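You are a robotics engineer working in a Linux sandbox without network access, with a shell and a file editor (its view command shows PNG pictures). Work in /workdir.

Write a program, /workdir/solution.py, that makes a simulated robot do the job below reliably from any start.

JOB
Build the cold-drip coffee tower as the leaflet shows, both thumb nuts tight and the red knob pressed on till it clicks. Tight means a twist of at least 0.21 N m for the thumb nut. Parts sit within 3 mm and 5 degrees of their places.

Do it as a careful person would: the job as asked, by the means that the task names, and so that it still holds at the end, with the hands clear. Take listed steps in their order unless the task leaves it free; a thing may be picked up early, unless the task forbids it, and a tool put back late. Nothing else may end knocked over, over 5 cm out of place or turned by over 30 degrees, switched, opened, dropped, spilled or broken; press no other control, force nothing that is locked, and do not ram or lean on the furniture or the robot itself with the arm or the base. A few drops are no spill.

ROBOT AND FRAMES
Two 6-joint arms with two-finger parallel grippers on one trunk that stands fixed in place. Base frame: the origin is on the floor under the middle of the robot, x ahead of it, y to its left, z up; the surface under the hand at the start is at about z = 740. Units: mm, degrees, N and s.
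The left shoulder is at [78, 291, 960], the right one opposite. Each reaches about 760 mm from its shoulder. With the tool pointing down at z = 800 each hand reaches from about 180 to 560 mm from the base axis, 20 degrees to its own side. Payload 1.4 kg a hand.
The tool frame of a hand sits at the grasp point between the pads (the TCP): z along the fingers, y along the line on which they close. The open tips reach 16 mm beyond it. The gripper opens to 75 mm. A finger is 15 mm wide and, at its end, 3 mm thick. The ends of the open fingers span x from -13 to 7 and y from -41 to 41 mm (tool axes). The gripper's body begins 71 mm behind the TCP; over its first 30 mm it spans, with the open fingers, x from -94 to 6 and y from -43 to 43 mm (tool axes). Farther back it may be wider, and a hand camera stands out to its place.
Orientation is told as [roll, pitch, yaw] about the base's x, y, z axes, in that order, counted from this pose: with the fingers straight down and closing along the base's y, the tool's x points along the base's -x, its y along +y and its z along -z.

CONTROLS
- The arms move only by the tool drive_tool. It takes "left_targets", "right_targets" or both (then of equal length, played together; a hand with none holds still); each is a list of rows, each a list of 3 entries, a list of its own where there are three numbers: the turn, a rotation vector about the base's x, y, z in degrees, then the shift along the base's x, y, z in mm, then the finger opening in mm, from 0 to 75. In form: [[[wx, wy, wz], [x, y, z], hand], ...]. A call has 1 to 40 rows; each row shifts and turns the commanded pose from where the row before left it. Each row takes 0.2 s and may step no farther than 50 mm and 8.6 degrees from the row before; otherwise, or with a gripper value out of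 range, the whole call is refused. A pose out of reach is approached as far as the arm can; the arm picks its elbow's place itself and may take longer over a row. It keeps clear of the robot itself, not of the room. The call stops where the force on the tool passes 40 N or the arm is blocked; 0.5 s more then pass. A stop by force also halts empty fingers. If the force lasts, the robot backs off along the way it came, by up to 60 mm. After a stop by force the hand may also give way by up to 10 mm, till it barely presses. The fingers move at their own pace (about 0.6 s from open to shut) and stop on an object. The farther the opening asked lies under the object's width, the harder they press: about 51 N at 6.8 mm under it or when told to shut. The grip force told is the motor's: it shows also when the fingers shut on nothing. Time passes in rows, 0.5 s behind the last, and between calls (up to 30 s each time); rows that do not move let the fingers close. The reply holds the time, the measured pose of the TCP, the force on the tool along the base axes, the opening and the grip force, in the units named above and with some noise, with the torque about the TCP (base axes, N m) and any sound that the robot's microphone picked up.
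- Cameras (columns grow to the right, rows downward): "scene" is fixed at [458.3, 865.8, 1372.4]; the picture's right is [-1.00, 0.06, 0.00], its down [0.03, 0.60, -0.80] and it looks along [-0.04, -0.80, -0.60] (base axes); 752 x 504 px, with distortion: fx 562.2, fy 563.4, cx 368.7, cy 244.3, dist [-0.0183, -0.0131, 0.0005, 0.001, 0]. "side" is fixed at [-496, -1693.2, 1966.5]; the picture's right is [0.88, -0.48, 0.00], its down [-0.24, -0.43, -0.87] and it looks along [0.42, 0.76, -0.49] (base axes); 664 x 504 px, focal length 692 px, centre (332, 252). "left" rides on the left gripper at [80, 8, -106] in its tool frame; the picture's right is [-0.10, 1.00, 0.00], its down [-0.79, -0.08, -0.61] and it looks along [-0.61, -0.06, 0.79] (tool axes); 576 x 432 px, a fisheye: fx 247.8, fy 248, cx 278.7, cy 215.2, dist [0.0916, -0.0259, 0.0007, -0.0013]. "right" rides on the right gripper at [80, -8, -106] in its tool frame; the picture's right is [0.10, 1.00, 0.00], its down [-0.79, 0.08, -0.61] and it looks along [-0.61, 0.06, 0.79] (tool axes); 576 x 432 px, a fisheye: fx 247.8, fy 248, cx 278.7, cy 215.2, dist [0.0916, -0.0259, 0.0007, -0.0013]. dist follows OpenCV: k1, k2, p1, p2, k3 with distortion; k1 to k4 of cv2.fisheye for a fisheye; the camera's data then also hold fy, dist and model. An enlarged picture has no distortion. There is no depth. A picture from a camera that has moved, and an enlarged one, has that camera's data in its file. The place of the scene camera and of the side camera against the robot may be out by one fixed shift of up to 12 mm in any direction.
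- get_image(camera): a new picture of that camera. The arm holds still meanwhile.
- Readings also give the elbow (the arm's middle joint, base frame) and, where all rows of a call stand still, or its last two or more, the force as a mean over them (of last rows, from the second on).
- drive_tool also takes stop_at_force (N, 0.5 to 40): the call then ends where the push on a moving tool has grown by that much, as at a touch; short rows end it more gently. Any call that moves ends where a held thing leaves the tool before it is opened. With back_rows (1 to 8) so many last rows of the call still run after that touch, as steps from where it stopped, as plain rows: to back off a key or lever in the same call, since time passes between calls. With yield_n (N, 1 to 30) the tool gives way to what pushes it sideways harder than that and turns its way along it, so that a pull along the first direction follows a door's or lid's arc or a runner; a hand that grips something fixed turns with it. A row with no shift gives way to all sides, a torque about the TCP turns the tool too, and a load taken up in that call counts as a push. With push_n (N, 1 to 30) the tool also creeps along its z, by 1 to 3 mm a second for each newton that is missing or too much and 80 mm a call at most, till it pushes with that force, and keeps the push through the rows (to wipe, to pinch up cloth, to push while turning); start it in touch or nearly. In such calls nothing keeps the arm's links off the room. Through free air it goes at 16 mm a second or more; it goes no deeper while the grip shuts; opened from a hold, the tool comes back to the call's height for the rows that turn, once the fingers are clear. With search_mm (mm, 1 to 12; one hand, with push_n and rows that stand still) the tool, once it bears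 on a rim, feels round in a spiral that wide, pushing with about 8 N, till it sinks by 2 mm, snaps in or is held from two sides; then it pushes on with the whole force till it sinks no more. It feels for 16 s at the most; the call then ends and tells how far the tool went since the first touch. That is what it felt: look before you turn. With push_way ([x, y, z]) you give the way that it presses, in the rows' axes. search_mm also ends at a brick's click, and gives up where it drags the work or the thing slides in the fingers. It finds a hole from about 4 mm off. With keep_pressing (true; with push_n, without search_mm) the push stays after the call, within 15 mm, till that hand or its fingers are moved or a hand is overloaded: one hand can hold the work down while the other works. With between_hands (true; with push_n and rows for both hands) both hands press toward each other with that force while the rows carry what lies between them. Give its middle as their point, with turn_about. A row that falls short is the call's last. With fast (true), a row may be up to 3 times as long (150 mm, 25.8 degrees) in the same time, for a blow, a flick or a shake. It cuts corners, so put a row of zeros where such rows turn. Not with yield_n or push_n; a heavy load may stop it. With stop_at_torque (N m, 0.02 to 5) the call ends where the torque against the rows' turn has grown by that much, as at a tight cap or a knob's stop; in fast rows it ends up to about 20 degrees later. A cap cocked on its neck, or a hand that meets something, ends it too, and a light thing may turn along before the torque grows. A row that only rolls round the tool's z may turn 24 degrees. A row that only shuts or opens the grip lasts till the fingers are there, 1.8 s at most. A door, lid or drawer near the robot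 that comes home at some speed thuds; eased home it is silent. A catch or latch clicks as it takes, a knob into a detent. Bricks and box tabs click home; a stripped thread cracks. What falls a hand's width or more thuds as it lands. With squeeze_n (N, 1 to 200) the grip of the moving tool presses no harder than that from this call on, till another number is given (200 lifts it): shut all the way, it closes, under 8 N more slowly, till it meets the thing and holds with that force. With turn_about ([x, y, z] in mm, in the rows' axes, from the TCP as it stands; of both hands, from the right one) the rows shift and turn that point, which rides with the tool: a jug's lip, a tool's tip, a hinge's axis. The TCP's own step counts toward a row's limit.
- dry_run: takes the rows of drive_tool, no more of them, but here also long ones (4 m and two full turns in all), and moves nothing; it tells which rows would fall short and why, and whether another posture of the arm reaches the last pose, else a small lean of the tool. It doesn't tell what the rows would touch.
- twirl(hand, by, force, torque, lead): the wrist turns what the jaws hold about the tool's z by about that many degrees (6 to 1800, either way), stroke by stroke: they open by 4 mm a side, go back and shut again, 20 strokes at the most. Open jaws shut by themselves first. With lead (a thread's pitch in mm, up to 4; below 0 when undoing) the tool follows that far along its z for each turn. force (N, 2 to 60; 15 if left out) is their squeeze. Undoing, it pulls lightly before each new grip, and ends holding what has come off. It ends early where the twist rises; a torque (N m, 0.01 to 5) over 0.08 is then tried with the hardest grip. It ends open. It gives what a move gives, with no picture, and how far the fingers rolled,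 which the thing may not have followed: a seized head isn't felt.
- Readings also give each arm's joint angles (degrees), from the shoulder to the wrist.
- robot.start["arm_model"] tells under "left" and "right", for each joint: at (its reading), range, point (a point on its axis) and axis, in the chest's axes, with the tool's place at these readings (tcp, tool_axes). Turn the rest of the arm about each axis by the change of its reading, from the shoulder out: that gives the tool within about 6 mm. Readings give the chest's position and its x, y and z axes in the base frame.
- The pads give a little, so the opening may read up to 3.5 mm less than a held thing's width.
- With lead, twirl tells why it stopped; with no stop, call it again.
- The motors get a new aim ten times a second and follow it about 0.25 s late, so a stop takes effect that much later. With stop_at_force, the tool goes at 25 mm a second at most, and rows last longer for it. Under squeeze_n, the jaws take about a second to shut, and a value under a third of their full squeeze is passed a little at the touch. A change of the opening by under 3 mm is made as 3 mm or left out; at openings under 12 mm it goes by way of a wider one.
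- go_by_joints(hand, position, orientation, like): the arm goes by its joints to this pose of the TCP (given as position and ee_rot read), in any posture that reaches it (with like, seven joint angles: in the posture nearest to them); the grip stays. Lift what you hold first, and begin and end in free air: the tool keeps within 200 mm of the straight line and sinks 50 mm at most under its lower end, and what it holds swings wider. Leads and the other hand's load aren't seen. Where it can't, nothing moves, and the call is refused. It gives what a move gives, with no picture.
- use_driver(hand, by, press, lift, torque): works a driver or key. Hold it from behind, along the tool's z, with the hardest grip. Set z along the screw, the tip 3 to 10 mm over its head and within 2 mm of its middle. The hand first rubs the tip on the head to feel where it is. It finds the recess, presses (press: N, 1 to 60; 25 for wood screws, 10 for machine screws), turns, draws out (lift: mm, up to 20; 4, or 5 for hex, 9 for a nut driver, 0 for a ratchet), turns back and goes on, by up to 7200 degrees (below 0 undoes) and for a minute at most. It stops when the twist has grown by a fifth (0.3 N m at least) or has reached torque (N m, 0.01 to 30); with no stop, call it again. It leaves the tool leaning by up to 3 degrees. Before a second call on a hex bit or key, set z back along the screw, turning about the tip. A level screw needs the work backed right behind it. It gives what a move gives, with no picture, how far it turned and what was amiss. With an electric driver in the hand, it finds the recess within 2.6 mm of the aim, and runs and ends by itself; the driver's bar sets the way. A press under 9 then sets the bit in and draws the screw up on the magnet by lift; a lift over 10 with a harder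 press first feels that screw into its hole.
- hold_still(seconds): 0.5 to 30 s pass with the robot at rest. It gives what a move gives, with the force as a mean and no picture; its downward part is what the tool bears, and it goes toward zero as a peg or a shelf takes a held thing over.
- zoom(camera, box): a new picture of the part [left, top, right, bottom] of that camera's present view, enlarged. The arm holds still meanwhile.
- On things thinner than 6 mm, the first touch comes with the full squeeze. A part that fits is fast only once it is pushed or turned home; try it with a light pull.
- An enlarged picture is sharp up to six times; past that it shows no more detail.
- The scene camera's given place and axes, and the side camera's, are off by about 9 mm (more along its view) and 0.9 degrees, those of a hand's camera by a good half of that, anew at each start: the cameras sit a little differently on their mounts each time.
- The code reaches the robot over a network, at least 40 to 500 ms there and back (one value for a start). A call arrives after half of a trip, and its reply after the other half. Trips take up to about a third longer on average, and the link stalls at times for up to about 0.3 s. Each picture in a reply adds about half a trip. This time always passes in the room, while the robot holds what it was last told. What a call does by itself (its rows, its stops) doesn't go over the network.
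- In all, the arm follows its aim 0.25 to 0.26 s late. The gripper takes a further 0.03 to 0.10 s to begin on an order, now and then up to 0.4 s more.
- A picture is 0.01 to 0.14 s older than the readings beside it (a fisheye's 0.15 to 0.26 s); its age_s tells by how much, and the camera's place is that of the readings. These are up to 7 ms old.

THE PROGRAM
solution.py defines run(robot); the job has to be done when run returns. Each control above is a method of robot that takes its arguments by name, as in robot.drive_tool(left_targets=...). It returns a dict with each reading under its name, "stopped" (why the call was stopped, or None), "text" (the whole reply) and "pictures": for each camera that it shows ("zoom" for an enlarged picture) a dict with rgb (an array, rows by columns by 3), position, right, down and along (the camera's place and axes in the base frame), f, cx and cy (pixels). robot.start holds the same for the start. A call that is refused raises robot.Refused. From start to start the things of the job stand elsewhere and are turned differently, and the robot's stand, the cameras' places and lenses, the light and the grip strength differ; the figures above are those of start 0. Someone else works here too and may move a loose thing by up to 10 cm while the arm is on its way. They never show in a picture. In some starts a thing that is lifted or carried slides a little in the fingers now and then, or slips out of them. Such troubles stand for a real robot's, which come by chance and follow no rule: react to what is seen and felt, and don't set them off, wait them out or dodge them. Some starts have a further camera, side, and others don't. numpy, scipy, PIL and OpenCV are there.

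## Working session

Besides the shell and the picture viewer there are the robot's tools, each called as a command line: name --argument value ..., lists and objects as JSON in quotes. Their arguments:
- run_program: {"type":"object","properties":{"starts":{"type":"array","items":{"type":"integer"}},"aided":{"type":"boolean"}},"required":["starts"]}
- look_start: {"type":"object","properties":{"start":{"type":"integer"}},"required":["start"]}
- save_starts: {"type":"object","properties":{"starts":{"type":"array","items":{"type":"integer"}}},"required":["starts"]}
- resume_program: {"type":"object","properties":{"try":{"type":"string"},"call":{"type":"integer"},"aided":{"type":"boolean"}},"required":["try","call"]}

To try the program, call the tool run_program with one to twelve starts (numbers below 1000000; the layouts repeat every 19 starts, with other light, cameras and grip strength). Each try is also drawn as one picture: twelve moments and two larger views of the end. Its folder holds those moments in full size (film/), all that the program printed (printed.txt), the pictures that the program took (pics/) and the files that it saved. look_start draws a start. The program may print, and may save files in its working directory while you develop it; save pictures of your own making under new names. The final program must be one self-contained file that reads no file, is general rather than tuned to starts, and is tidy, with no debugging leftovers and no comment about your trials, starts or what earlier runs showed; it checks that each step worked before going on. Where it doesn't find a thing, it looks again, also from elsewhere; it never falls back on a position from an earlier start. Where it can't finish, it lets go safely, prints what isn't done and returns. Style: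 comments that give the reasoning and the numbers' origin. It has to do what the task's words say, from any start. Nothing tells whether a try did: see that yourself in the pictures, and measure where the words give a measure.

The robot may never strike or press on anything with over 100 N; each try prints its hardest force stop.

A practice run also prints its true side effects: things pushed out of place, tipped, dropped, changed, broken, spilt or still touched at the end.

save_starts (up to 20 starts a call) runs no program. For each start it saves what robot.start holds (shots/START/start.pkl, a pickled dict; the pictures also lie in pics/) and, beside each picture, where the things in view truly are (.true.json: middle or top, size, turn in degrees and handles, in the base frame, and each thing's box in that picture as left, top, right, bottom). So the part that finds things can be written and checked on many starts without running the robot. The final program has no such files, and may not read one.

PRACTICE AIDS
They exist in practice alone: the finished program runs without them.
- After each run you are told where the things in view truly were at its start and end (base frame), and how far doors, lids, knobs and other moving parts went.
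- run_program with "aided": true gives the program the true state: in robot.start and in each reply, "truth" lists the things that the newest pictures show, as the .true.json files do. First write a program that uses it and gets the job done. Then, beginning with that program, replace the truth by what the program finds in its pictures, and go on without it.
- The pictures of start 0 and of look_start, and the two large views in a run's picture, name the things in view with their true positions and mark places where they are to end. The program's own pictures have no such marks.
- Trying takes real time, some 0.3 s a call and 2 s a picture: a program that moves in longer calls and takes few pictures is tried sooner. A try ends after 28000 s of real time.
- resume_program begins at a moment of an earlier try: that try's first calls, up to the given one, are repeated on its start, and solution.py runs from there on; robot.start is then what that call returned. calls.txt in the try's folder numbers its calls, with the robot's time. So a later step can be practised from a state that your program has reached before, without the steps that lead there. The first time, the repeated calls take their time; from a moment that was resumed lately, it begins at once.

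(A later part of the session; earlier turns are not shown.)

```bash
cd /workdir; cat dev/src/40_vision.py dev/src/45_search.py dev/src/50_arm.py
```

```text
# ---------------------------------------------------------------------------
# Measuring in pictures: a part's edges are drawn where it is expected and
# pulled onto the edges that the picture shows.
# ---------------------------------------------------------------------------

class Lens:
    """Maps points in a camera's axes to the pixels of a fisheye picture or of an enlarged, undistorted one."""

    def __init__(self, picture):
        self.focal = np.array([picture["f"], picture.get("fy", picture["f"])])
        self.centre = np.array([picture["cx"], picture["cy"]])
        self.size = np.array(picture["rgb"].shape[1::-1])
        self.dist = picture["dist"] if picture.get("model") == "fisheye" else None

    def pixels(self, points):
        flat, depth = points[..., :2], points[..., 2:]
        if self.dist is None:
            return self.centre + self.focal * np.clip(flat / np.maximum(depth, 1e-3), -5, 5)
        out = np.linalg.norm(flat, axis=-1, keepdims=True) + 1e-9
        angle = np.minimum(np.arctan2(out, depth), 1.5)
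        return self.centre + self.focal * flat / out * angle * np.polyval([*self.dist[::-1], 1], angle ** 2)

    def shows(self, points, border=4):
        """In the picture, and within the 63 degrees past which a fisheye's image circle darkens."""
        pixels = self.pixels(points)
        return ((pixels > border).all(axis=-1) & (pixels < self.size - 1 - border).all(axis=-1)
                & (points[..., 2] > 0.45 * np.linalg.norm(points, axis=-1)))


def camera_pose(picture):
    return pose(picture["position"], frame(picture["right"], picture["down"], picture["along"]))


class Camera(Frame):
    """A hand's camera. Its mount is off by a good half of a fixed camera's 9 mm and 0.9 degrees."""

    def __init__(self, arm, picture):
        super().__init__(arm.cell.belief)
        self.lens = Lens(picture)
        self.put(arm, inverse(arm.read) @ camera_pose(picture), [4, 4, 4, 0.35, 0.35, 0.35])

    def box(self, points):
        """The square to enlarge so that it holds the points, or None if they are out of view."""
        points = carry(inverse(self.pose()), points)
        pixels = self.lens.pixels(points[self.lens.shows(points)])
        if len(pixels) == 0:
            return None
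        # Enlarging more than six times shows no more detail.
        half = np.clip(np.ptp(pixels, axis=0).max() / 2, self.lens.size[0] / 12, self.lens.size[1] / 2 - 1)
        middle = np.clip((pixels.min(axis=0) + pixels.max(axis=0)) / 2, half, self.lens.size - 1 - half)
        return [int(value) for value in (*(middle - half), *(middle + half))]


def sample(image, pixels, mode=cv2.INTER_LINEAR):
    pixels = pixels.astype(np.float32)
    return cv2.remap(image, pixels[..., 0], pixels[..., 1], mode, borderMode=cv2.BORDER_REPLICATE)


def blurred(image, sigma):
    return cv2.GaussianBlur(image, (0, 0), sigma)


def doubled(normals):
    """Directions at twice their angle, so that light-to-dark and dark-to-light count alike."""
    x, y = normals[..., 0], normals[..., 1]
    return np.stack([x * x - y * y, 2 * x * y], axis=-1)


def edge_field(image, faint):
    """Each pixel's doubled edge normal, of length near 1 where the contrast is well over faint."""
    slopes = np.stack([cv2.Sobel(image, cv2.CV_32F, *order, scale=1 / 8) for order in ((1, 0), (0, 1))], axis=-1)
    field = doubled(slopes).sum(axis=2)
    return field / (np.linalg.norm(field, axis=-1, keepdims=True) + faint ** 2)


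class View:
    """One picture. It is kept as log colour, in which neither exposure nor colour cast changes an edge."""

    FAINT = 0.035       # change of log colour per pixel that wood grain and noise stay under

    def __init__(self, camera, picture, reads):
        self.camera, self.lens, self.reads = camera, Lens(picture), reads
        self.image = blurred(np.log(picture["rgb"].astype(np.float32) + 16), 0.8)
        self.field, self.fields = edge_field(self.image, self.FAINT), {}

    def draw(self, T, points, ways):
        """Pixels and normals of edge points, and how the pixels move per mm or degree of the part."""
        pixels = self.lens.pixels(carry(T, points))
        motion = np.stack([self.lens.pixels(carry(T, points + step)) - pixels for step in np.eye(3) * 0.1], 2) * 10
        tangents = np.einsum("nij,nj->ni", motion, ways)
        normals = tangents[:, ::-1] * (1, -1) / (np.linalg.norm(tangents, axis=1, keepdims=True) + 1e-9)
        return pixels, normals, np.dstack([motion, np.radians(np.cross(points[:, None], motion))])

    def agreement(self, pixels, normals, blur):
        """How well edges at these pixels lie along the picture's, to within blur pixels."""
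        blur = 2 ** round(np.log2(max(blur, 1)))
        if blur not in self.fields:
            self.fields[blur] = blurred(self.field, blur).astype(np.float32)
        return np.einsum("...nk,nk->...n", sample(self.fields[blur], pixels), doubled(normals).astype(np.float32))

    def search(self, pixels, normals, motion, cov):
        """The twist that lays the drawn edges best on the picture's.

        Rods and rims have many parallel edges, each a false fit to get stuck on. So twists
        are drawn from all that the covariance allows, and the best breed in ever finer steps.
        """
        chance, root = np.random.default_rng(0), np.linalg.cholesky(cov)
        few = chance.permutation(len(pixels))[:130]
        pixels, normals, motion = pixels[few], normals[few], motion[few] @ root
        across = np.einsum("ni,nij->nj", normals, motion)
        spread = np.percentile(np.linalg.norm(across, axis=1), 85)
        motion = motion.reshape(-1, 6).T.astype(np.float32)
        draws = 1.5 * chance.normal(size=(int(np.clip(300 * spread, 600, 4000)), 6))
        for step in np.geomspace(max(spread / 3, 1.5), 0.7, 4 + int(spread > 10)):
            moved = pixels + (draws.astype(np.float32) @ motion).reshape(len(draws), -1, 2)
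            score = np.maximum(self.agreement(moved, normals, step * 0.7), 0).mean(axis=1)
            order = np.argsort(-score * (1 - 0.004 * (draws ** 2).sum(axis=1)))     # ties go to the nearer one
            best = draws[order[0]]
            scatter = np.linalg.cholesky(np.linalg.inv(2 * np.eye(6) + across.T @ across / len(few) / (step / 2) ** 2))
            draws = draws[order[:40]]
            draws = np.vstack([draws, draws.repeat(25, axis=0) + chance.normal(size=(1000, 6)) @ scatter.T])
        return root @ best

    def nearest_edges(self, pixels, normals, sigma):
        """Along each normal: the offset to the picture's edge, and how sure that match is (0 to 1)."""
        offsets = np.arange(-int(2.5 * sigma) - 2.5, int(2.5 * sigma) + 2.6, 0.5)
        lines = pixels[:, None] + offsets[:, None] * normals[:, None]
        aside = (normals[:, ::-1] * (1, -1))[:, None]
        profile = np.mean([sample(self.image, lines + k * aside, cv2.INTER_CUBIC) for k in (-1.5, 0, 1.5)], axis=0)
        contrast = np.linalg.norm(profile[:, 2:] - profile[:, :-2], axis=2)
        before, here, after = contrast[:, :-2], contrast[:, 1:-1], contrast[:, 2:]
        peak = (here > before) & (here >= after)
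        offsets = offsets[2:-2] + peak * 0.25 * (before - after) / np.minimum(before + after - 2 * here, -1e-6)
        parallel = (sample(self.field, lines[:, 2:-2]) * doubled(normals)[:, None]).sum(axis=2)
        weights = peak * np.maximum(parallel, 0) * np.exp(-0.5 * (offsets / sigma) ** 2)
        total = weights.sum(axis=1)
        return (weights * offsets).sum(axis=1) / (total + 1e-9), np.minimum(total / 0.5, 1)

    def fit(self, T, cov, points, ways):
        """Fit a part that is expected at T (camera axes) with the given covariance.

        Returns what the picture tells about the part's twist from T, as information matrix
        and pull; then the fit's quality and surprise.
        """
        cov = cov + 1e-6 * np.eye(6)
        prior = np.linalg.inv(cov)
        pixels, normals, motion = self.draw(T, points, ways)
        twist = self.search(pixels, normals, motion, cov)
        # Sizes are known to about 0.15 mm and edges to 0.3 px. These errors are shared by
        # neighbouring points, so all points together count as no more than 16.
        noise = np.hypot(0.3, 0.15 * self.lens.focal[0] / np.linalg.norm(carry(T, points), axis=1).mean())
        share = min(16 / len(points), 0.2)
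        # Growing the part by 0.1 mm is a seventh unknown: it keeps size from passing for distance.
        outward = points - points.mean(axis=0)
        outward *= 0.1 / np.sqrt((outward ** 2).sum(axis=1).mean())
        for sigma in np.geomspace(max(3 * noise, 2.5), max(noise, 0.8), 5):
            pixels, normals, motion = self.draw(nudged(T, twist), points, ways)
            slopes = np.einsum("ni,nij->nj", normals, motion)
            offsets, sure = self.nearest_edges(pixels, normals, sigma)
            weights = sure * share / noise ** 2
            growth = (slopes[:, :3] * outward).sum(axis=1)
            mixed = slopes.T @ (weights * growth)
            weighted = slopes.T * weights - np.outer(mixed, weights * growth) / (1 + weights @ growth ** 2)
            information, pull = weighted @ slopes, weighted @ (offsets + slopes @ twist)
            twist = np.linalg.solve(information + prior, pull)
        return information, pull, sure.mean(), np.sqrt(twist @ prior @ twist)


# A measurement of a pose. Quality is the share of the drawn edges that found an edge, surprise
# how many standard deviations it lies from the expected pose, and share how much of it is in view.
Fit = collections.namedtuple("Fit", "information pull quality surprise slopes share")


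# ---------------------------------------------------------------------------
# Finding things: pictures are laid flat on level planes, where a standing
# part shows as circles of known size and height round a known colour.
# ---------------------------------------------------------------------------

# Per kind: circles (radius, height); rings on which its colour is sampled; that colour as log
# brightness, red over green and green over blue, each against the wooden top; and its spread.
SIGNS = {
    "base": ([(32.5, 19.5), (29.6, 19.5)], [(24, 17.5), (42, 17.5)], (0.2, -0.16, -0.2), (0.3, 0.08, 0.1)),
    "shelf": ([(19.7, 12)], [(24, 12)], (-0.43, 0.05, -0.08), (0.25, 0.08, 0.1)),
    "long": ([(9, 110)], [(2, 42), (2, 78)], (-0.88, -0.14, -0.24), (0.3, 0.1, 0.12)),
    "short": ([(9, 80)], [(2, 28), (2, 64)], (-0.62, 0.17, 0.8), (0.35, 0.12, 0.3)),
    "carafe": ([(28.1, 39), (28.1, 57.5), (27, 74)], [(28, 50)], (-0.08, -0.04, -0.03), (0.25, 0.07, 0.08)),
    "cup": ([(28.4, 54), (28.4, 64)], [(28, 58)], (-0.2, 0.18, -0.11), (0.3, 0.17, 0.08)),
    "reservoir": ([(28.4, 64), (28.4, 76)], [(28, 70)], (-0.15, -0.23, -0.36), (0.3, 0.13, 0.18)),
    "mesh": ([(24, 3), (20, 3), (6.3, 28)], [(15, 3)], (-0.2, -0.18, -0.24), (0.25, 0.08, 0.1)),
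    "disc": ([(27.5, 16), (3.5, 16)], [(23, 16), (7, 16)], (0.03, -0.14, -0.19), (0.3, 0.08, 0.1)),
    "collar": ([(27.5, 16), (15.5, 16)], [(22, 16)], (0.28, -0.15, -0.18), (0.3, 0.08, 0.1)),
    "lid": ([(27.5, 16), (5.3, 16)], [(22, 16), (12, 16)], (-0.57, -0.19, -0.23), (0.25, 0.08, 0.1)),
    "nut": ([(14, 12), (4.5, 12)], [(10, 12)], (-0.25, 0.05, 0.5), (0.35, 0.08, 0.2)),
    "knob": ([(12, 12)], [(7, 12)], (-0.35, 0.55, -0.25), (0.3, 0.25, 0.12)),
}
WHITE = ((0.25, -0.16, -0.2), (0.3, 0.08, 0.1))


def tint(colour):
    return np.stack([colour.mean(axis=-1), colour[..., 0] - colour[..., 1], colour[..., 1] - colour[..., 2]], axis=-1)


def likeness(tints, expected, spread):
    return np.exp(-0.5 * (((tints - expected) / spread) ** 2).mean(axis=-1))


class Search:
    """Scores from 0 to 1, over a grid on the table, for kinds of part standing there."""

    STEP = 1.5

    def __init__(self, kinds, x0=140, x1=780, y0=-660, y1=660):
        self.grid = np.stack(np.meshgrid(np.arange(x0, x1, self.STEP), np.arange(y0, y1, self.STEP)), axis=-1)
        # Per kind, over the views: the best score, the sum of scores and their number.
        self.tallies = {kind: np.zeros((3, *self.grid.shape[:2]), np.float32) for kind in (*kinds, "paper")}
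        self.views = []

    def kernel(self, radius):
        """A soft ring that sums to one, and the doubled normals on it."""
        line = np.arange(-int(radius / self.STEP) - 2, int(radius / self.STEP) + 3) * self.STEP
        offsets = np.stack(np.meshgrid(line, line), axis=-1)
        distance = np.linalg.norm(offsets, axis=-1, keepdims=True) + 1e-9
        weights = np.exp(-0.5 * ((distance[..., 0] - radius) / 0.8) ** 2)
        return weights / weights.sum(), doubled(offsets / distance)

    def add(self, view):
        back = inverse(view.camera.pose())
        self.views.append((view, back))
        coarse = carry(back, np.pad(self.grid[::16, ::16], ((0, 0), (0, 0), (0, 1)), constant_values=TABLE))
        rows, columns = np.nonzero(view.lens.shows(coarse) & (np.linalg.norm(coarse, axis=-1) < 700))
        tints = tint(view.image[::6, ::6]).reshape(-1, 3)
        wood = tints[np.abs(tints[:, 1] + tints[:, 2] - 0.55) < 0.27]       # the top is the one large warm area
        if len(rows) == 0 or len(wood) < 50:
            return
        window = tuple(slice(max(16 * index.min() - 32, 0), 16 * index.max() + 32) for index in (rows, columns))
        table = carry(back, np.pad(self.grid[window], ((0, 0), (0, 0), (0, 1)), constant_values=TABLE))
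        table, up = table.astype(np.float32), back[:3, 2].astype(np.float32)

        @functools.cache
        def level(z):
            image = sample(view.image, view.lens.pixels(table + z * up))
            return tint(image) - np.median(wood, axis=0), edge_field(image, 0.03)

        @functools.cache
        def circle(radius, z):
            weights, normals = self.kernel(radius)
            return sum(cv2.filter2D(level(z)[1][..., i], -1, weights * normals[..., i]) for i in (0, 1))

        @functools.cache
        def shown(z):
            """How many steps inside the picture's border a point of this level lies."""
            inside = view.lens.shows(table + z * up).astype(np.uint8)
            return cv2.distanceTransform(inside, cv2.DIST_L2, 3)

        for kind, tally in self.tallies.items():
            if kind == "paper":
                score, seen = likeness(level(3)[0], *WHITE), shown(3) > 0
            else:
                circles, rings, colour, spread = SIGNS[kind]
                alike = [likeness(cv2.filter2D(level(z)[0], -1, self.kernel(r)[0]), colour, spread) for r, z in rings]
                score = np.maximum(np.mean([circle(*each) for each in circles], axis=0), 0) * np.min(alike, axis=0)
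                # Views agree only to some 3 mm, so each lends its score to the neighbourhood.
                score = blurred(cv2.dilate(score, np.ones((4, 4))), 1.5)
                seen = shown(circles[0][1]) > 0.85 * circles[0][0] / self.STEP
            tally[0][window] = np.maximum(tally[0][window], score * seen)
            tally[1][window] += score * seen
            tally[2][window] += seen

    def score(self, kind):
        """A blend of the best view and the mean: a thing may be hidden in some views, but shows in more than one."""
        best, total, count = self.tallies[kind]
        return (best + 2 * total / (count + 0.5)) / 3

    def candidates(self, kind, allowed=True, count=5):
        """The best few places for this kind, as score, x and y."""
        score, found = self.score(kind) * allowed, []
        for _ in range(count):
            best = np.unravel_index(score.argmax(), score.shape)
            found.append((float(score[best]), *self.grid[best]))
            score[np.linalg.norm(self.grid - self.grid[best], axis=-1) < 25] = 0
        return found

    def rack(self, allowed=True):
        """The score, x, y and turn of the rack, from the row of four spacers that stand on it."""
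        scores = {kind: self.score(kind) * allowed for kind in ("long", "short")}
        best = (0, 0, 0, 0)
        for yaw in np.arange(0, 360, 2):
            way = rot((0, 0, yaw))[:2, 0] / self.STEP
            total = sum(cv2.warpAffine(scores[name.split()[0]], np.c_[np.eye(2), -slot * way], self.grid.shape[1::-1],
                                       flags=cv2.INTER_NEAREST) for name, slot in RACK_SLOTS.items() if name != "valve")
            place = np.unravel_index(total.argmax(), total.shape)
            best = max(best, (total[place] / 4, *self.grid[place], yaw))
        return best

    def best_pose(self, shape, poses, blur=3):
        """Of these poses, the one at which the shape's edges agree best with the views, to within blur mm."""
        agreement = np.zeros(len(poses))
        for view, back in self.views:
            if view.lens.shows(carry(back, [T[:3, 3] for T in poses])).any():
                for i, T in enumerate(back @ np.array(poses)):
                    points, ways = shape.edges(inverse(T)[:3, 3], 8)
                    pixels, normals, _ = view.draw(T, points, ways)
                    shown = view.lens.shows(carry(T, points))
                    within = blur * view.lens.focal[0] / 400        # 400 mm is the usual distance
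                    agreement[i] += view.agreement(pixels[None], normals, within)[0, shown].sum()
        return poses[agreement.argmax()]

    def stand(self, shape, x, y):
        """The pose of a part that stands here: a slab's turn is read from its edges."""
        if shape.slab is None:
            return upright(x, y)
        return self.best_pose(shape, [upright(x, y, yaw) for yaw in range(0, 180, 3)])

    def leaflet(self):
        """The x of the leaflet's foot and the y of its left end.

        Its foot is a 420 mm line with paper behind, wood before and wood past its left end. Pale
        parts beside it can pass for paper, so its sloping sides have the last word on the y.
        """
        paper = self.score("paper")
        behind, before, length, beside = (int(size / self.STEP) for size in (20, 20, 420, 60))
        kernel = np.zeros((length + beside, before + behind))
        kernel[:length, before:], kernel[:length, :before], kernel[length:, before:] = 1, -1, -2
        score = cv2.filter2D(paper, -1, kernel / length / behind, anchor=(before, length), borderType=0)
        score[(self.grid[..., 0] < 450) | (self.grid[..., 1] > 400)] = 0       # a white table stands on the left
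        x, y = self.grid[np.unravel_index(score.argmax(), score.shape)]
        sheet = self.best_pose(SHAPES["leaflet"], [upright(x, y - 210 + dy) for dy in range(-120, 61, 3)], blur=6)
        return x, sheet[1, 3] + 210


# ---------------------------------------------------------------------------
# The arms
# ---------------------------------------------------------------------------

class Arm:
    """One arm. Its methods take and give true poses; only read and aim are as the motors tell.

    The true joint angles differ from the read ones by an offset, a part that grows with
    the angle (sag), and play that changes as the joint moves; and the arm's foot sits
    shifted and leaning. The belief holds all four.
    """

    MIDDLE = np.array([0, 10, 100, 40, 0, 0])               # angles of a usual working posture
    SAG = np.array([0, 0.25, 0, -0.25, -0.4, 0])            # degrees per radian that gravity adds, as measured
    PLAY = np.array([0.15, 0.15, 0.15, 0.3, 0.3, 0.3])      # what the other errors leave unexplained

    def __init__(self, cell, side):
        start, belief = cell.robot.start, cell.belief
        self.cell, self.side, self.sign = cell, side, 1 if side == "left" else -1
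        self.chain = Chain(start["arm_model"][side], start["chest position"])
        self.offset, self.sag = belief.add([0.8, 1, 0.8, 2.5, 2.5, 3.5]), belief.add([0.25] * 6)
        self.play, self.mount = belief.add(self.PLAY), belief.add([9, 4, 2.5, 0.4, 1.2])
        self.angles = self.chain.angles(self.chain.start)[0]
        self.note(start)
        self.aim, self.opening, self.held, self.grip = self.read, OPEN, None, None
        self.camera = Camera(self, start["pictures"][side])
        self.fingers = Frame(belief)
        self.fingers.put(self, np.eye(4), [0.1, 0.1, 0.1, 0.05, 0.05, 0.05])

    def note(self, reply):
        roll, pitch, yaw = reply[self.side + "_ee_rot"]
        R = rot((0, 0, yaw)) @ rot((0, pitch, 0)) @ rot((roll, 0, 0)) @ DOWN
        self.note_pose(pose(reply[self.side + "_position"], R))
        self.width = reply[self.side + "_grip_width"]

    def note_pose(self, read):
        angles = self.chain.angles(read)[0]
        self.cell.belief.fade(self.play, np.exp(-np.abs(angles - self.angles) / 15), self.PLAY)
        self.read, self.angles = read, angles

    def error(self, angles, mean):
        return mean[self.offset] + mean[self.play] + (self.SAG + mean[self.sag]) * np.radians(angles - self.MIDDLE)

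    def footing(self, mean):
        """Where the mount's errors carry the arm as a whole."""
        return nudged(pose(self.chain.foot), np.r_[mean[self.mount], 0]) @ pose(-self.chain.foot)

    def tool(self, angles, mean=None):
        mean = self.cell.belief.mean if mean is None else mean
        return self.footing(mean) @ self.chain.tool(angles + self.error(angles, mean))

    def pose(self, mean=None):
        return self.tool(self.angles, mean)

    def slots(self):
        return np.r_[self.offset, self.sag, self.play, self.mount]

    def solve(self, T):
        """The angles, as they would be read, that bring the tool truly to T."""
        mean = self.cell.belief.mean
        true = self.chain.angles(inverse(self.footing(mean)) @ T)[0]
        return true - self.error(true - self.error(true, mean), mean)

    def leeway(self, angles):
        """Degrees to the nearest joint limit. Under 15 degrees of bend the elbow counts as stretched."""
        return min((angles - self.chain.low).min(), (self.chain.high - angles).min(), angles[2] - 15)

    def rows(self, path):
        """Rows that take the aim through these read poses."""
        rows = []
        for T in path:
            turn, shift = rotvec(T[:3, :3] @ self.aim[:3, :3].T), T[:3, 3] - self.aim[:3, 3]
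            rows.append([turn.tolist(), shift.tolist(), float(self.opening)])
            self.aim = T
        return rows

    def line(self, T, step=25):
        """Read poses on the straight way from the aim to the true pose T."""
        return between(self.aim, self.chain.tool(self.solve(T)), step, 6)

    def go(self, T, step=25, rest=2, **options):
        return self.cell.drive({self: self.line(T, step)}, rest, **options)

    def trust(self):
        """Count further moves from where the tool is, which takes out the soft joints' droop."""
        self.aim = self.read

    def settle(self, T, within=1.5, tries=3):
        """Bring the tool to T in free air. Friction leaves each try about a millimetre off."""
        for _ in range(tries):
            distance, angle = gap(self.pose(), T)
            if distance < within and angle < within:
                return
            self.trust()
            self.go(T)

    def nudge(self, shift, point=None, **options):
        """Shift a point that rides with the tool by the first three joints alone.

        The wrist sticks over its first 0.6 degrees, which would spoil a small move by 2 mm.
        """
        point = np.zeros(3) if point is None else carry(inverse(self.pose()), point)
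        angles, steps = self.chain.angles(self.aim)[0], np.eye(6)[:3]
        slopes = [carry(self.chain.tool(angles + step), point) - carry(self.aim, point) for step in 0.01 * steps]
        angles += 0.01 * np.linalg.solve(np.transpose(slopes), shift) @ steps
        return self.cell.drive({self: between(self.aim, self.chain.tool(angles), 3, 6)}, **options)

    def jaws(self, opening, **options):
        self.opening = opening
        return self.cell.drive({self: [self.aim]}, 2, **options)

    def vantage(self, target, heading, dip, distance):
        """The tool pose from which the hand's camera looks at the target along this heading and dip.

        The sight line runs 18 degrees off the tool's z, clear of the fingertips at 33.
        """
        R = attitude(heading, 72 - dip)
        eye = target - distance * rot((0, 0, heading)) @ rot((0, dip, 0))[:, 0]
        return pose(eye - R @ self.camera.relative()[:3, 3], R)

    def bearing(self, point):
        """The heading along which the arm reaches straight out to the point."""
        return np.degrees(np.arctan2(*(point[:2] - self.chain.foot[:2])[::-1]))

    def balls(self, T=None, opening=None):
        """Hand and links as the other arm has to avoid them, with the controller's own margin."""
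        T = self.pose() if T is None else T
        hand = hand_balls(self.opening if opening is None else opening)
        return np.vstack([np.c_[carry(T, hand[:, :3]), hand[:, 3] + 12],
                          self.chain.balls(self.chain.angles(T)[0]) + (0, 0, 0, 12)])
```

```bash
cd /workdir; cat dev/src/60_room.py dev/src/65_survey.py
```

```text
# ---------------------------------------------------------------------------
# Keeping clear. The controller guards only the robot itself, so every move is
# checked against the things on the table.
# ---------------------------------------------------------------------------

class Room:
    """What one arm has to keep clear of, as things stand now."""

    MARGIN = 18     # a moving tool trails its aim and cuts corners by about a centimetre

    def __init__(self, arm, ignore=(), alone=False):
        self.arm, cell = arm, arm.cell
        self.hulls = cell.fixtures
        things = [body for body in cell.things() if body not in ignore and body.parent is not arm]
        balls = [body.balls() for body in things] + [np.array([(0, 0, 0, 0)])]
        if not alone:
            balls.append(cell.other(arm).balls())
        self.balls = np.vstack(balls)

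    def clearance(self, T, opening=None, load=None):
        """The least gap between the arm at T and anything else; load gives balls in tool axes."""
        opening = self.arm.opening if opening is None else opening
        links = self.arm.chain.balls(self.arm.chain.angles(T)[0])
        near = np.vstack([self.balls, links[:4]])
        near = np.c_[carry(inverse(T), near[:, :3]), near[:, 3]]
        near = near[np.linalg.norm(near[:, :3] - (0, 0, -50), axis=1) < 220 + near[:, 3]]
        gaps = [(hull.distance(near[:, :3] - (0, y, 0)) - near[:, 3]).min(initial=60)
                for hull, y in hand_solids(opening)]
        gaps.append(ball_gap(links[2:], self.balls))
        own = hand_balls(opening)
        if load is not None:
            gaps.append(ball_gap(load, near))
            own = np.vstack([own, load])
        own = np.vstack([np.c_[carry(T, own[:, :3]), own[:, 3]], links[5:]])
        gaps += [(hull.distance(own[:, :3]) - own[:, 3]).min() for hull in self.hulls]
        return min(*gaps, (own[:, 2] - own[:, 3]).min() - TABLE)

    def rate(self, poses, opening=None, load=None):
        """The least clearance over these poses, or minus infinity if the arm cannot reach one."""
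        if any(self.arm.leeway(self.arm.solve(T)) < 4 for T in poses):
            return -np.inf
        return min(self.clearance(T, opening, load) for T in poses)

    def route(self, goal):
        """Joint angles from here to the goal's, found on a road map that is checked only where used."""
        arm = self.arm
        load = arm.held.balls(arm.held.relative()) if arm.held else None
        ends = np.array([arm.angles, goal])
        weight = np.array([6, 5, 5, 4, 3, 2])       # about the mm that a degree of each joint moves the hand

        def spare(angles):
            """Clearance beyond what is asked, which is less than the margin only near a tight end."""
            away = np.maximum(np.linalg.norm((ends - angles) * weight, axis=1) - 100, 0)
            asked = np.min(tight + 0.2 * away, initial=self.MARGIN)
            return self.clearance(arm.tool(angles), load=load) - asked

        def free(a, b):
            count = int(np.linalg.norm((b - a) * weight) / 15) + 2
            return all(spare(angles) > 0 for angles in chance.permutation(np.linspace(a, b, count)))

        tight = np.array([self.clearance(arm.tool(angles), load=load) - 1.5 for angles in ends])
        chance = np.random.default_rng(0)
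        nodes, checked = list(ends), {}
        lifts = [arm.solve(shifted(T, way * length)) for T in map(arm.tool, ends)
                 for way in (np.array([0, 0, 1]), -T[:3, 2]) for length in (40, 90, 160)]
        for count in (0, 0, 60, 200):
            guesses = [ends[0] + chance.random() * (ends[1] - ends[0]) + chance.normal((0, -12, 0, 0, 0, 0), 20)
                       for _ in range(count)] or lifts * bool(checked)
            nodes += [angles for angles in guesses if arm.leeway(angles) > 4 and spare(angles) > 0]
            cost = cdist(np.array(nodes) * weight, np.array(nodes) * weight) + 40
            for _ in range(80):
                for (i, j), passable in checked.items():
                    cost[i, j] = cost[j, i] = cost[i, j] if passable else np.inf
                length, before = dijkstra(cost, indices=1, return_predecessors=True)
                if np.isinf(length[0]):
                    break
                way = [0]
                while way[-1] != 1:
                    way.append(before[way[-1]])
                for i, j in itertools.pairwise(way):
                    if (i, j) not in checked:
                        checked[i, j] = free(nodes[i], nodes[j])
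                    if not checked[i, j]:
                        break
                else:
                    return [nodes[i] for i in way]
        return None


def ball_gap(these, those):
    return (cdist(these[:, :3], those[:, :3]) - these[:, 3:] - those[:, 3]).min(initial=60)


# ---------------------------------------------------------------------------
# The robot as a whole
# ---------------------------------------------------------------------------

class Cell:
    """The robot with its cameras, and what is known of the things round it."""

    def __init__(self, robot):
        self.robot, self.belief = robot, Belief()
        self.arms = [Arm(self, "left"), Arm(self, "right")]
        self.bounds = self.site = None
        self.bodies = {name: Body(self.belief, name) for name in ("leaflet", "rack", "base", *STEPS)}
        # The robot's platform, mast and arm columns, with the 20 mm that its controller keeps from them.
        self.fixtures = [Hull(rectangle(-120, 180, -450, 450, 700, 870)), Hull(rectangle(-100, 0, -50, 50, 850, 1600))]
        self.fixtures += [Hull(np.vstack([ring(65, z) for z in (850, 1020)]) + (60, y, 0)) for y in (-300, 300)]

    def other(self, arm):
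        return self.arms[arm is self.arms[0]]

    def things(self):
        """The bodies whose place is known."""
        return [body for body in self.bodies.values() if body.rest is not None]

    def rename(self, body, name):
        """Swap the names of two equal parts."""
        twin = self.bodies[name]
        twin.name, body.name = body.name, name
        self.bodies.update({twin.name: twin, name: body})

    def tower(self):
        """The base and the parts that are on it."""
        def root(body):
            return root(body.parent) if isinstance(body.parent, Body) else body

        return [body for body in self.things() if root(body).kind == "base"]

    def on_top(self, points, margin=0):
        """Which points (x, y) lie on this job's part of the work top, by a margin."""
        near, foot, right, left = self.bounds
        x, y = points[..., 0], points[..., 1]
        far = np.where(y > left - 520 + margin, foot + 195, foot)
        return np.min([x - near, far - x, y - right, left - y], axis=0) > margin

    def call(self, control, **arguments):
        reply = getattr(self.robot, control)(**arguments)
        for arm in self.arms:
            arm.note(reply)
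        return reply

    def drive(self, paths, rest=2, **options):
        """Take arms along lists of read poses. The wrist needs two still rows to come to rest."""
        count = max(map(len, paths.values())) + rest
        for first in range(0, count, 40):
            steps = range(first, min(first + 40, count))
            targets = {arm.side + "_targets": arm.rows([path[min(i, len(path) - 1)] for i in steps])
                       for arm, path in paths.items()}
            reply = self.call("drive_tool", **targets, **options)
            if reply["stopped"]:
                for arm in paths:
                    arm.trust()
                break
        return reply

    def travel(self, arm, T):
        """Take the arm to T round everything in the way. Returns False if there is no such way."""
        route = Room(arm).route(arm.solve(T))
        if route is None:
            return False
        arm.trust()
        path, last = [arm.aim], arm.chain.tool(route[-1])
        for a, b in itertools.pairwise(route):
            fine = [arm.chain.tool(angles) for angles in np.linspace(a, b, int(np.abs(b - a).max()) + 2)]
            for here, following in itertools.pairwise(fine):
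                # Rows are short near both ends, where things are close and the tool must not swing out.
                pace = np.clip(min(gap(end, following)[0] for end in (path[0], last)) / 100, 0.35, 1)
                if (np.array(gap(path[-1], following)) > (36 * pace, 7.5)).any():
                    path.append(here)
            path.append(fine[-1])
        reply = self.drive({arm: path[1:]}, rest=3)
        if reply["stopped"]:
            raise Trouble(f"the {arm.side} arm was stopped on its way: {reply['stopped']}")
        return True

    def picture(self, arm, box=None):
        """A new view by the arm's camera: its whole picture, or a part of it enlarged."""
        if box is None:
            picture = self.robot.get_image(camera=arm.side)["pictures"][arm.side]
        else:
            picture = self.robot.zoom(camera=arm.side, box=box)["pictures"]["zoom"]
        arm.note_pose(camera_pose(picture) @ inverse(arm.camera.rest))
        return View(arm.camera, picture, {each: each.read for each in self.arms})

    def closeup(self, arm, points):
        box = arm.camera.box(points)
        return self.picture(arm, box) if box else None

    def recall(self, reads):
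        """Think of the arms as standing where they did for an earlier view."""
        for arm, read in reads.items():
            arm.note_pose(read)

    def hidden(self, points, eye, owner, but=None, fingers=True):
        """Which points something hides from the owner's camera. Solids are swollen, as their places are unsure."""
        solids = [(body.shape, body.pose(), 0.8) for body in self.things() if body is not but
                  and balls_hide(np.r_[body.middle(), body.shape.extent][None], points, eye).any()]
        solids.append((self.fixtures[0], np.eye(4), -10))
        hidden = np.zeros(len(points), bool)
        for arm in self.arms:
            T, foreign = arm.pose(), arm is not owner
            if (foreign or fingers) and balls_hide(np.r_[carry(T, (-20, 0, -80)), 150][None], points, eye).any():
                solids += [(hull, T @ pose((0, y, 0)), 1 + 2 * foreign) for hull, y in hand_solids(arm.width, foreign)]
            if foreign:
                hidden |= balls_hide(arm.chain.balls(arm.chain.angles(T)[0]), points, eye)
        for solid, T, swell in solids:
            back = inverse(T)
            hidden |= solid.hides(carry(back, points), carry(back, eye), swell)
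        return hidden

    def compare(self, view, body, riders=()):
        """Fit the body in the view, as one piece with its riders. Returns None if too little can show there."""
        def seen(mean):
            return inverse(view.camera.pose(mean)) @ body.pose(mean)

        T, owner, eye = seen(self.belief.mean), view.camera.parent, view.camera.pose()[:3, 3]
        step = np.clip(5 * np.linalg.norm(T[:3, 3]) / view.lens.focal[0], 1, 4)     # points about 5 pixels apart
        edges = []
        for part in (body, *riders):
            points, ways = part.shape.edges(carry(inverse(part.pose()), eye), step)
            rest = inverse(body.pose()) @ part.pose()
            keep = view.lens.shows(carry(T @ rest, points))
            if keep.any() and part is not owner.fingers:
                keep[keep] = ~self.hidden(carry(part.pose(), points[keep]), eye, owner, part)
            edges.append((carry(rest, points), ways @ rest[:3, :3].T, keep))
        points, ways, keep = map(np.concatenate, zip(*edges))
        if keep.sum() < 15:
            return None
        slopes = self.belief.slopes(seen, np.union1d(view.camera.slots(), body.slots()))
        return Fit(*view.fit(T, slopes @ self.belief.cov @ slopes.T, points[keep], ways[keep]), slopes, keep.mean())

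    def measure(self, view, body, least=0.6, most=5.0, riders=()):
        """Let the belief take the body's fit in the view, if that is good and credible."""
        fit = self.compare(view, body, riders) if view else None
        if fit is None or fit.quality < least or fit.surprise > most:
            return False
        self.belief.update(fit.slopes, fit.information, fit.pull)
        return True


def balls_hide(balls, points, eye):
    way = eye - points
    toward = balls[:, None, :3] - points
    share = np.clip((toward * way).sum(axis=2) / (way * way).sum(axis=1), 0, 1)
    return (np.linalg.norm(toward - share[..., None] * way, axis=2) < balls[:, 3:]).any(axis=0)


# ---------------------------------------------------------------------------
# The first look round: calibrate the cameras and arms, and find everything
# ---------------------------------------------------------------------------

# Where the left hand stops (x, y, z, heading, tilt); the right one mirrors it. The fingertips
# stay 50 mm over the rods' tops, and the pictures cover the top from its front edge to the wall.
STOPS = [(280, 170, 1030, -15, 8), (390, 150, 1060, 0, 20), (450, 220, 1050, 0, 38), (370, 400, 1050, 0, 20),
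         (270, 400, 1030, -20, 6)]
ON_TABLE = np.array([1, 1, 0.02, 0.01, 0.01, 1])    # a standing thing is free only to slide and turn


def calibrate_fingers(cell, arm):
    """Measure where the camera really sits against the fingers."""
    arm.fingers.shape = fingers_shape(arm.width)
    tips = [(x, side * (arm.width / 2 + 16), z) for x, z in ((6, 28), (0, -25)) for side in (1, -1)]
    view = cell.closeup(arm, carry(arm.pose(), tips))
    return cell.measure(view, arm.fingers, least=0.7)


def tour(cell):
    """Take each hand round its stops. Returns per stop the whole picture and two enlarged ones."""
    stops = []
    for x, y, z, heading, tilt in STOPS:
        for arm in cell.arms:
            arm.trust()
        cell.drive({arm: between(arm.aim, pose((x, arm.sign * y, z), attitude(arm.sign * heading, tilt)), 30, 6)
                    for arm in cell.arms}, rest=3)
        for arm in cell.arms:
            middle = int(arm.camera.lens.centre[0])     # the picture's upper part is clear of the fingers
            stops.append([cell.picture(arm, box) for box in
                          (None, [middle - 175, 0, middle + 10, 185], [middle - 10, 0, middle + 175, 185])])
    return stops


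def calibrate_arms(cell, stops):
    """Find the base, and learn the joints' errors from how it looks at the stops."""
    base, guesses = cell.bodies["base"], []
    for whole, *_ in stops:
        cell.recall(whole.reads)
        search = Search(["base"], 220, 680, -260, 260)
        search.add(whole)
        guesses += [(*candidate, search, whole) for candidate in search.candidates("base")[:1]]
    for _, x, y, search, first in sorted(guesses, key=lambda guess: -guess[0])[:5]:
        cell.recall(first.reads)
        base.put(None, search.stand(base.shape, x, y), ON_TABLE * (25, 25, 1, 1, 1, 5))
        fit = cell.compare(first, base)
        if fit and fit.quality > 0.65 and fit.share > 0.5:
            break
    else:
        raise Trouble("the base is not in sight")
    # The better a stop shows the base, the sooner it comes, so that the poor ones meet a tight guess.
    for _, _, _, _, whole in [(0, 0, 0, 0, first)] + sorted(guesses, key=lambda guess: -guess[0]):
        cell.recall(whole.reads)
        cell.measure(whole, base)


def credit(cell, body, views):
    """How well the body fits the views where it is now thought to stand, from 0 to 1."""
    qualities = []
    for view in views:
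        cell.recall(view.reads)
        if view.lens.shows(carry(inverse(view.camera.pose()), body.middle())):
            fit = cell.compare(view, body)
            if fit and fit.share > 0.4:
                qualities.append(fit.quality)
    best = sorted(qualities)[-3:]       # something that is not yet known may hide it in the other views
    return sum(best) / (len(best) + 0.15)


def identify(cell, body, search, views, allowed):
    """Put the body at the candidate that fits best, if any is convincing."""
    for other in cell.things():
        if other is not body and other.parent is None and other.kind != "leaflet":
            allowed = allowed & (other.distance(search.grid) > min(body.shape.radius, 28) - 4)
    rated = []
    candidates = search.candidates(body.kind, allowed, 3)
    for score, x, y in candidates:
        if score > max(0.1, 0.6 * candidates[0][0]):
            T = search.stand(body.shape, x, y)
            body.put(None, T, ON_TABLE * 3)
            rated.append((score, credit(cell, body, views), T))
    body.rest = None
    score, fit, T = max(rated, key=lambda each: each[0] + 2 * each[1], default=(0, 0, None))
    if score + 2 * fit < 1.4:
        return False
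    body.put(None, T, ON_TABLE * 5)
    return True


def identify_rack(cell, search, views, allowed):
    """Put the rack, and what stands on it, at the first of a few candidates where the spacers fit."""
    rack, parts = cell.bodies["rack"], [cell.bodies[name] for name in RACK_SLOTS]
    for _ in range(3):
        _, x, y, yaw = search.rack(allowed)
        rack.put(None, upright(x, y, yaw), ON_TABLE * (4, 4, 1, 1, 1, 2))
        for body in parts:
            body.put(rack, pose((RACK_SLOTS[body.name], 0, 10)), ON_TABLE * 0.7)
        log('rack', x, y, yaw, [round(credit(cell, body, views), 2) for body in parts])
        if np.mean([credit(cell, body, views) for body in parts]) > 0.5:
            return
        allowed = allowed & (rack.distance(search.grid) > 0)
    raise Trouble("the rack with the spacers is not in sight")


def furnish(cell, foot, left):
    """Place the leaflet by the x of its foot and the y of its left end, and with it the room.

    The leaflet stands 400 mm from the top's front edge and 200 mm from the wall. The top ends
    520 mm to its left, and another job's kit and leaflet begin 70 mm to its right.
    """
    cell.bodies["leaflet"].put(None, upright(foot, left - 210), ON_TABLE * (5, 5, 1, 1, 1, 0.5))
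    top_x, top_z = foot + LEAFLET_TOP[0], TABLE + LEAFLET_TOP[1]
    cell.fixtures += [Hull([(x, y, z) for y in (-900, left + 4) for x, z in
                            ((foot - 4, TABLE), (top_x - 4, top_z + 4), (foot + 200, top_z), (foot + 200, TABLE))]),
                      Hull(rectangle(foot + 195, foot + 300, -900, 900, TABLE, 1600)),
                      Hull(rectangle(foot - 400, foot, -900, left - 510, TABLE, TABLE + 90))]
    cell.bounds = (foot - 400, foot, left - 470, left + 520)
    # An upright hand reaches a rod's top only within 370 mm of its arm's swivel, so the tower
    # is built near the robot and across it, with the base 12 mm or more inside the front edge.
    cell.site = upright(max(298, foot - 400 + 62), 0, 90)


def find_all(cell, stops):
    views = [view for _, *enlarged in stops for view in enlarged]
    search = Search([kind for kind in SIGNS if kind != "base"])
    for view in views:
        cell.recall(view.reads)
        search.add(view)
    furnish(cell, *search.leaflet())
    allowed = cell.on_top(search.grid)
    identify_rack(cell, search, views, allowed)
    # The boldest kinds come first, so that faint ones need not be told from them.
    for name in ("knob", "nut 1", "nut 2", "collar", "lid", "disc", "shelf 1", "shelf 2", "mesh",
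                 "reservoir", "cup", "carafe"):
        identify(cell, cell.bodies[name], search, views, allowed)
    for view in views:
        cell.recall(view.reads)
        for body in cell.things():
            if body.kind not in ("leaflet", "rack", "valve"):
                cell.measure(view, body, least=0.65, most=4)




def survey(cell):
    """Calibrate, and find the things on the top. A part that is not found stays without a place."""
    # The hands rise from their start just over the rods. Two openings tell how far the camera is from the fingers.
    for opening in (30, OPEN):
        for arm in cell.arms:
            arm.opening = opening
        cell.drive({arm: between(arm.aim, pose((*arm.aim[:2, 3], 1050), attitude(0, 18)), 20, 6)
                    for arm in cell.arms}, rest=4)
        for arm in cell.arms:
            calibrate_fingers(cell, arm)
    stops = tour(cell)
    reads = {arm: arm.read for arm in cell.arms}
    calibrate_arms(cell, stops)
    find_all(cell, stops)
    cell.recall(reads)
```

```bash
cd /workdir; cat dev/src/70_plan.py
```

```text
# ---------------------------------------------------------------------------
# Choosing arm and grip
# ---------------------------------------------------------------------------

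class Grip(collections.namedtuple("Grip", "tilt tip pad width offset turn", defaults=((0, 0), None))):
    """A way to hold a standing part between level jaws.

    The fingertips are tip mm over its foot and the pad point (tool axes) is on its axis, or
    offset from it along and across the heading. A turn ties the heading to the part's own.
    """

    def tool(self, part, heading):
        R = attitude(heading, self.tilt)
        place = part[:3, 3] + rot((0, 0, heading)) @ (*self.offset, 0) - R @ self.pad
        place[2] = part[2, 3] + self.tip - min(R[2] @ (6, 0, 16), R[2] @ (-5, 0, 16))
        return pose(place, R)

    def headings(self, part):
        if self.turn is None:
            return np.arange(-135, 136, 15)
        return wrapped(yaw_of(part) + self.turn + np.array([0, 180]))


def grips(tilts, *rest):
    return [Grip(tilt, *rest) for tilt in tilts]


# Grips in order of preference. Tilting the hand lengthens its reach, and the camera under it sets
# the limit. A long spacer needs 65 degrees for the hand to pass beside the rod; at 25 the hand just
# fits between the rods over a shelf; a nut is turned about the upright hand's axis.
TIPS, PADS = (1.5, 0, 12), (-3, 0, 3)       # pad points for flat parts and for tall ones
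GRIPS = {
    "long": grips((68, 74), 73, PADS, 18),
    "short": grips((45, 35, 55, 25, 68), 45, PADS, 18),
    "carafe": grips((25, 15), 60, PADS, 56),
    "cup": grips((45, 55, 35), 44, PADS, 56),
    "reservoir": grips((45, 55, 35, 25), 52, PADS, 56),
    "mesh": grips((24, 32), 19, TIPS, 13),
    "disc": grips((35, 42), 8.5, TIPS, 56),
    "collar": grips((30, 40, 15), 8.5, TIPS, 56),
    "lid": grips((32, 42), 8.5, TIPS, 56),
    "valve": grips((45, 55, 35), 77, (-1, 0, 7), 8),
    "knob": grips((25, 35, 42), 3, TIPS, 24),
    "nut": grips((0,), 4.5, (0, 0, 12), 28),
    "shelf": grips((25,), 2.5, TIPS, 56, (0, 0), 0),
}
# Further grips that only serve to bring a part within reach: flat ones for far parts, and ones that
# lean back for parts close to the robot. A shelf can also be held between its middle hole and one end.
ANY_TILT = (20, 5, 42, 48, -10, -22)
FETCH = {
    "long": grips((50, 35, 20), 73, PADS, 18),
    "carafe": grips((40, 55, 65, 0, -15), 55, PADS, 56),
    "cup": grips((20, 5, 65, -15), 44, PADS, 56),
    "reservoir": grips((10, 65, -15), 52, PADS, 56),
    "mesh": grips((45, 10, 55, -10, -22), 19, TIPS, 13),
    "disc": grips(ANY_TILT, 8.5, TIPS, 56),
    "collar": grips(ANY_TILT, 8.5, TIPS, 56),
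    "lid": grips(ANY_TILT, 8.5, TIPS, 56),
    "knob": grips(ANY_TILT, 3, TIPS, 24),
    "nut": grips(ANY_TILT, 4.5, TIPS, 28),
    "shelf": grips(ANY_TILT, 2.5, TIPS, 56, (0, 0), 0) + grips((42,), 2.5, TIPS, 56, (-40, 0), 0)
    + [Grip(tilt, 2.5, TIPS, 61, (0, side * 49.85), 90) for tilt in ANY_TILT for side in (1, -1)],
}

Plan = collections.namedtuple("Plan", "score arm grip take give")       # take and give are headings


def gaping(grip):
    """The opening with which to come down over a part: 9 mm a side, where the gripper has as much."""
    return min(OPEN, grip.width + 18)


def stance(room, grip, part, rise, opening):
    """The best heading from which to hold a part at this pose and on its way up by rise, with its score.

    Gaps count up to 14 mm. The lowest pose is rated 4 mm up, as the fingertips are meant to come that
    close to what the part stands on. Postures near a joint's limit or with a bent wrist count less.
    """
    arm, options = room.arm, []
    heights = np.linspace(4, rise, int(rise / 35) + 2)
    for heading in grip.headings(part):
        poses = [raised(grip.tool(part, heading), height) for height in heights]
        angles = np.array([arm.solve(T) for T in (poses[0], poses[-1])])
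        leeway = min(map(arm.leeway, angles))
        if leeway > 2:
            ease = -30 / leeway - np.abs(angles[:, 4]).max() / 25 - np.abs(angles[:, 5]).max() / 90
            options.append((ease, heading, poses))
    best = (-np.inf, None)
    for ease, heading, poses in sorted(options, key=lambda option: -option[0]):
        if ease + 14 < best[0]:
            break
        gaps = []
        for T in poses:
            gaps.append(min(room.clearance(T, opening), 14))
            if gaps[-1] < 0.5:
                break
        else:
            best = max(best, (ease + (np.mean(gaps) + min(gaps)) / 2, heading))
    return best


def lift_of(body, grip):
    """How far over its grip the hand waits, and lifts the part: the fingertips clear its top by 25 mm."""
    return max(body.shape.height - grip.tip, 10) + 25


class Planner:
    """Rates the ways to take one part from pose to pose, with the other arm thought out of the way."""

    def __init__(self, cell, body):
        self.cell, self.body, self.known = cell, body, {}
        self.rooms = [Room(arm, [body], alone=True) for arm in cell.arms]

    def stance(self, room, grip, part, rise):
        key = (room.arm.side, grip, part.tobytes(), rise)
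            opening = grip.width + 6 if rise else gaping(grip)
            self.known[key] = stance(room, grip, part, rise or lift_of(self.body, grip), opening)

    def best(self, start, goal, rise=None):
        """The best plan, or None. A rise is given for a place on the tower, and limits the grips."""
        plans, choice = [], GRIPS[self.body.kind] + ([] if rise else FETCH.get(self.body.kind, []))
        for room, (rank, grip) in itertools.product(self.rooms, enumerate(choice)):
            taking, take = self.stance(room, grip, start, None)
            if take is not None:
                giving, give = self.stance(room, grip, goal, rise)
                if give is not None:
                    crossing = max(0, -room.arm.sign * start[1, 3], -room.arm.sign * goal[1, 3]) / 100
                    plans.append(Plan(taking + giving - 0.3 * rank - crossing, room.arm, grip, take, give))
        return max(plans, key=lambda plan: plan.score, default=None)


def tower_gap(site, points):
    """How far points of the table lie outside the ground that the tower and the low hands round it need."""
    return slab_distance((190, 150), site, points + (20, 0))


def free_spots(cell, body, near, avoid):
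    """Poses on the top with room for the body and the fingers round it, roomy ones by the point near first.

    None is on the tower's ground, or within 20 mm of the base at a pose in avoid.
    """
    grid = np.stack(np.meshgrid(np.arange(240, 581, 20.0), np.arange(-460, 461, 20.0)), axis=-1).reshape(-1, 2)
    others = [other for other in cell.things() if other is not body and other.parent is None and other.kind != "leaflet"]
    spots = []
    for yaw in (90, 60, 120, 30, 150, 0) if body.shape.slab else (0,):
        points = grid[:, None] + carry(upright(0, 0, yaw), body.shape.balls[:, :3])[:, :2]
        room = np.min([other.distance(points).min(axis=1) for other in others], axis=0)
        free = (room > 14) & (tower_gap(cell.site, points) > 10).all(axis=1) & cell.on_top(points, 20).all(axis=1)
        for T in avoid:
            free &= (slab_distance(SHAPES["base"].slab, T, points) > 20).all(axis=1)
        cost = np.linalg.norm((grid - near) / (1, 1.5), axis=1) - 3 * np.minimum(room, 45)
        spots += [(cost[i], upright(*grid[i], yaw)) for i in np.flatnonzero(free)]
    return [T for _, T in sorted(spots, key=lambda spot: spot[0])]


def fetch_plan(planner, avoid, finish):
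    """A plan and a goal to bring the body to a free spot; finish, if given, has to find a plan from there."""
    start, rated = planner.body.pose(), []
    near = (420, 0 if finish else np.clip(start[1, 3], -200, 200))
    for order, goal in enumerate(free_spots(planner.cell, planner.body, near, avoid)[:300]):
        onward = finish(goal) if finish else Plan(0, *[None] * 4)
        plan = onward and planner.best(start, goal)
        if plan:
            rated.append((plan.score + onward.score - 0.1 * order, plan, goal))
            if len(rated) == 8:
                break
    return max(rated, key=lambda each: each[0], default=(0, None, None))[1:]


def base_way(cell):
    """Poses that take the base to its site, turning it early or late so as to meet the fewest parts.

    Returns them, and the parts that have to give way first.
    """
    start, options = cell.bodies["base"].pose(), []
    turn = wrapped(yaw_of(cell.site) - yaw_of(start), 180)
    share = np.linspace(0, 1, int(max(gap(start, cell.site)[0] / 8, abs(turn) / 3)) + 2)
    for first, last in ((0, 1), (0.4, 1), (0, 0.6), (0.8, 1)):
        way = [upright(*(start + s * (cell.site - start))[:2, 3],
                       yaw_of(start) + turn * np.clip((s - first) / (last - first), 0, 1)) for s in share]
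        cost, parts = 0, []
        for body in cell.things():
            if body.parent is None and body.kind != "base":
                points = carry(body.pose(), np.linspace((0, -210, 0), (0, 210, 0)) if body.kind == "leaflet"
                               else body.shape.balls[:, :3])[:, :2]
                gaps = [slab_distance(SHAPES["base"].slab, T, points).min() for T in way]
                shortfall = min(14, gaps[0] - 1) - min(gaps)
                if body.kind in ("leaflet", "rack"):
                    cost += max(shortfall, 0)
                elif shortfall > 0 or tower_gap(cell.site, points).min() <= 0:
                    cost, parts = cost + 1, parts + [body]
        options.append((cost, way, parts))
    return min(options, key=lambda option: option[0])[1:]


def rod_holds(cell, way):
    """Per arm, the tool poses that hold one of the base's rods all along its way, or None.

    The base is too heavy for one hand and would swivel in it. The rods are held above its centre
    of gravity, and they turn between the pads, so each hand may keep to its own best heading.
    """
    base, options = cell.bodies["base"], []
    checks = [*range(0, len(way) - 1, 4), len(way) - 1]
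    for arm in cell.arms:
        x = ROD * arm.sign * np.sign(way[-1][1, 0])
        rods, room = [T @ pose((x, 0, 0)) for T in way], Room(arm, [base], alone=True)
        others, rated = room.balls, []
        for tilt, first, last in itertools.product((60, 45, 75), (0, -25, 25), (0, -20, 20)):
            poses = [Grip(tilt, 180, PADS, 8).tool(rod, arm.bearing(rod[:3, 3]) + bend)
                     for rod, bend in zip(rods, np.linspace(first, last, len(rods)))]
            gaps = [25]
            for i in checks:
                balls = base.balls(way[i])
                room.balls = np.vstack([others, balls[np.abs(base.shape.balls[:, 0] - x) > 1]])
                gaps.append(room.rate([poses[i]], 30))
                if gaps[-1] < 5:
                    break
            else:
                rated.append((min(gaps) - (abs(first) + abs(last) + abs(tilt - 60)) / 10, poses))
        options.append(sorted(rated, key=lambda each: -each[0]))
    left, right = cell.arms
    for (_, lefts), (_, rights) in sorted(itertools.product(*options), key=lambda pair: -pair[0][0] - pair[1][0]):
        if all(ball_gap(left.balls(lefts[i], 30), right.balls(rights[i], 30)) > 5 for i in checks):
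            return {left: lefts, right: rights}
    return None
```

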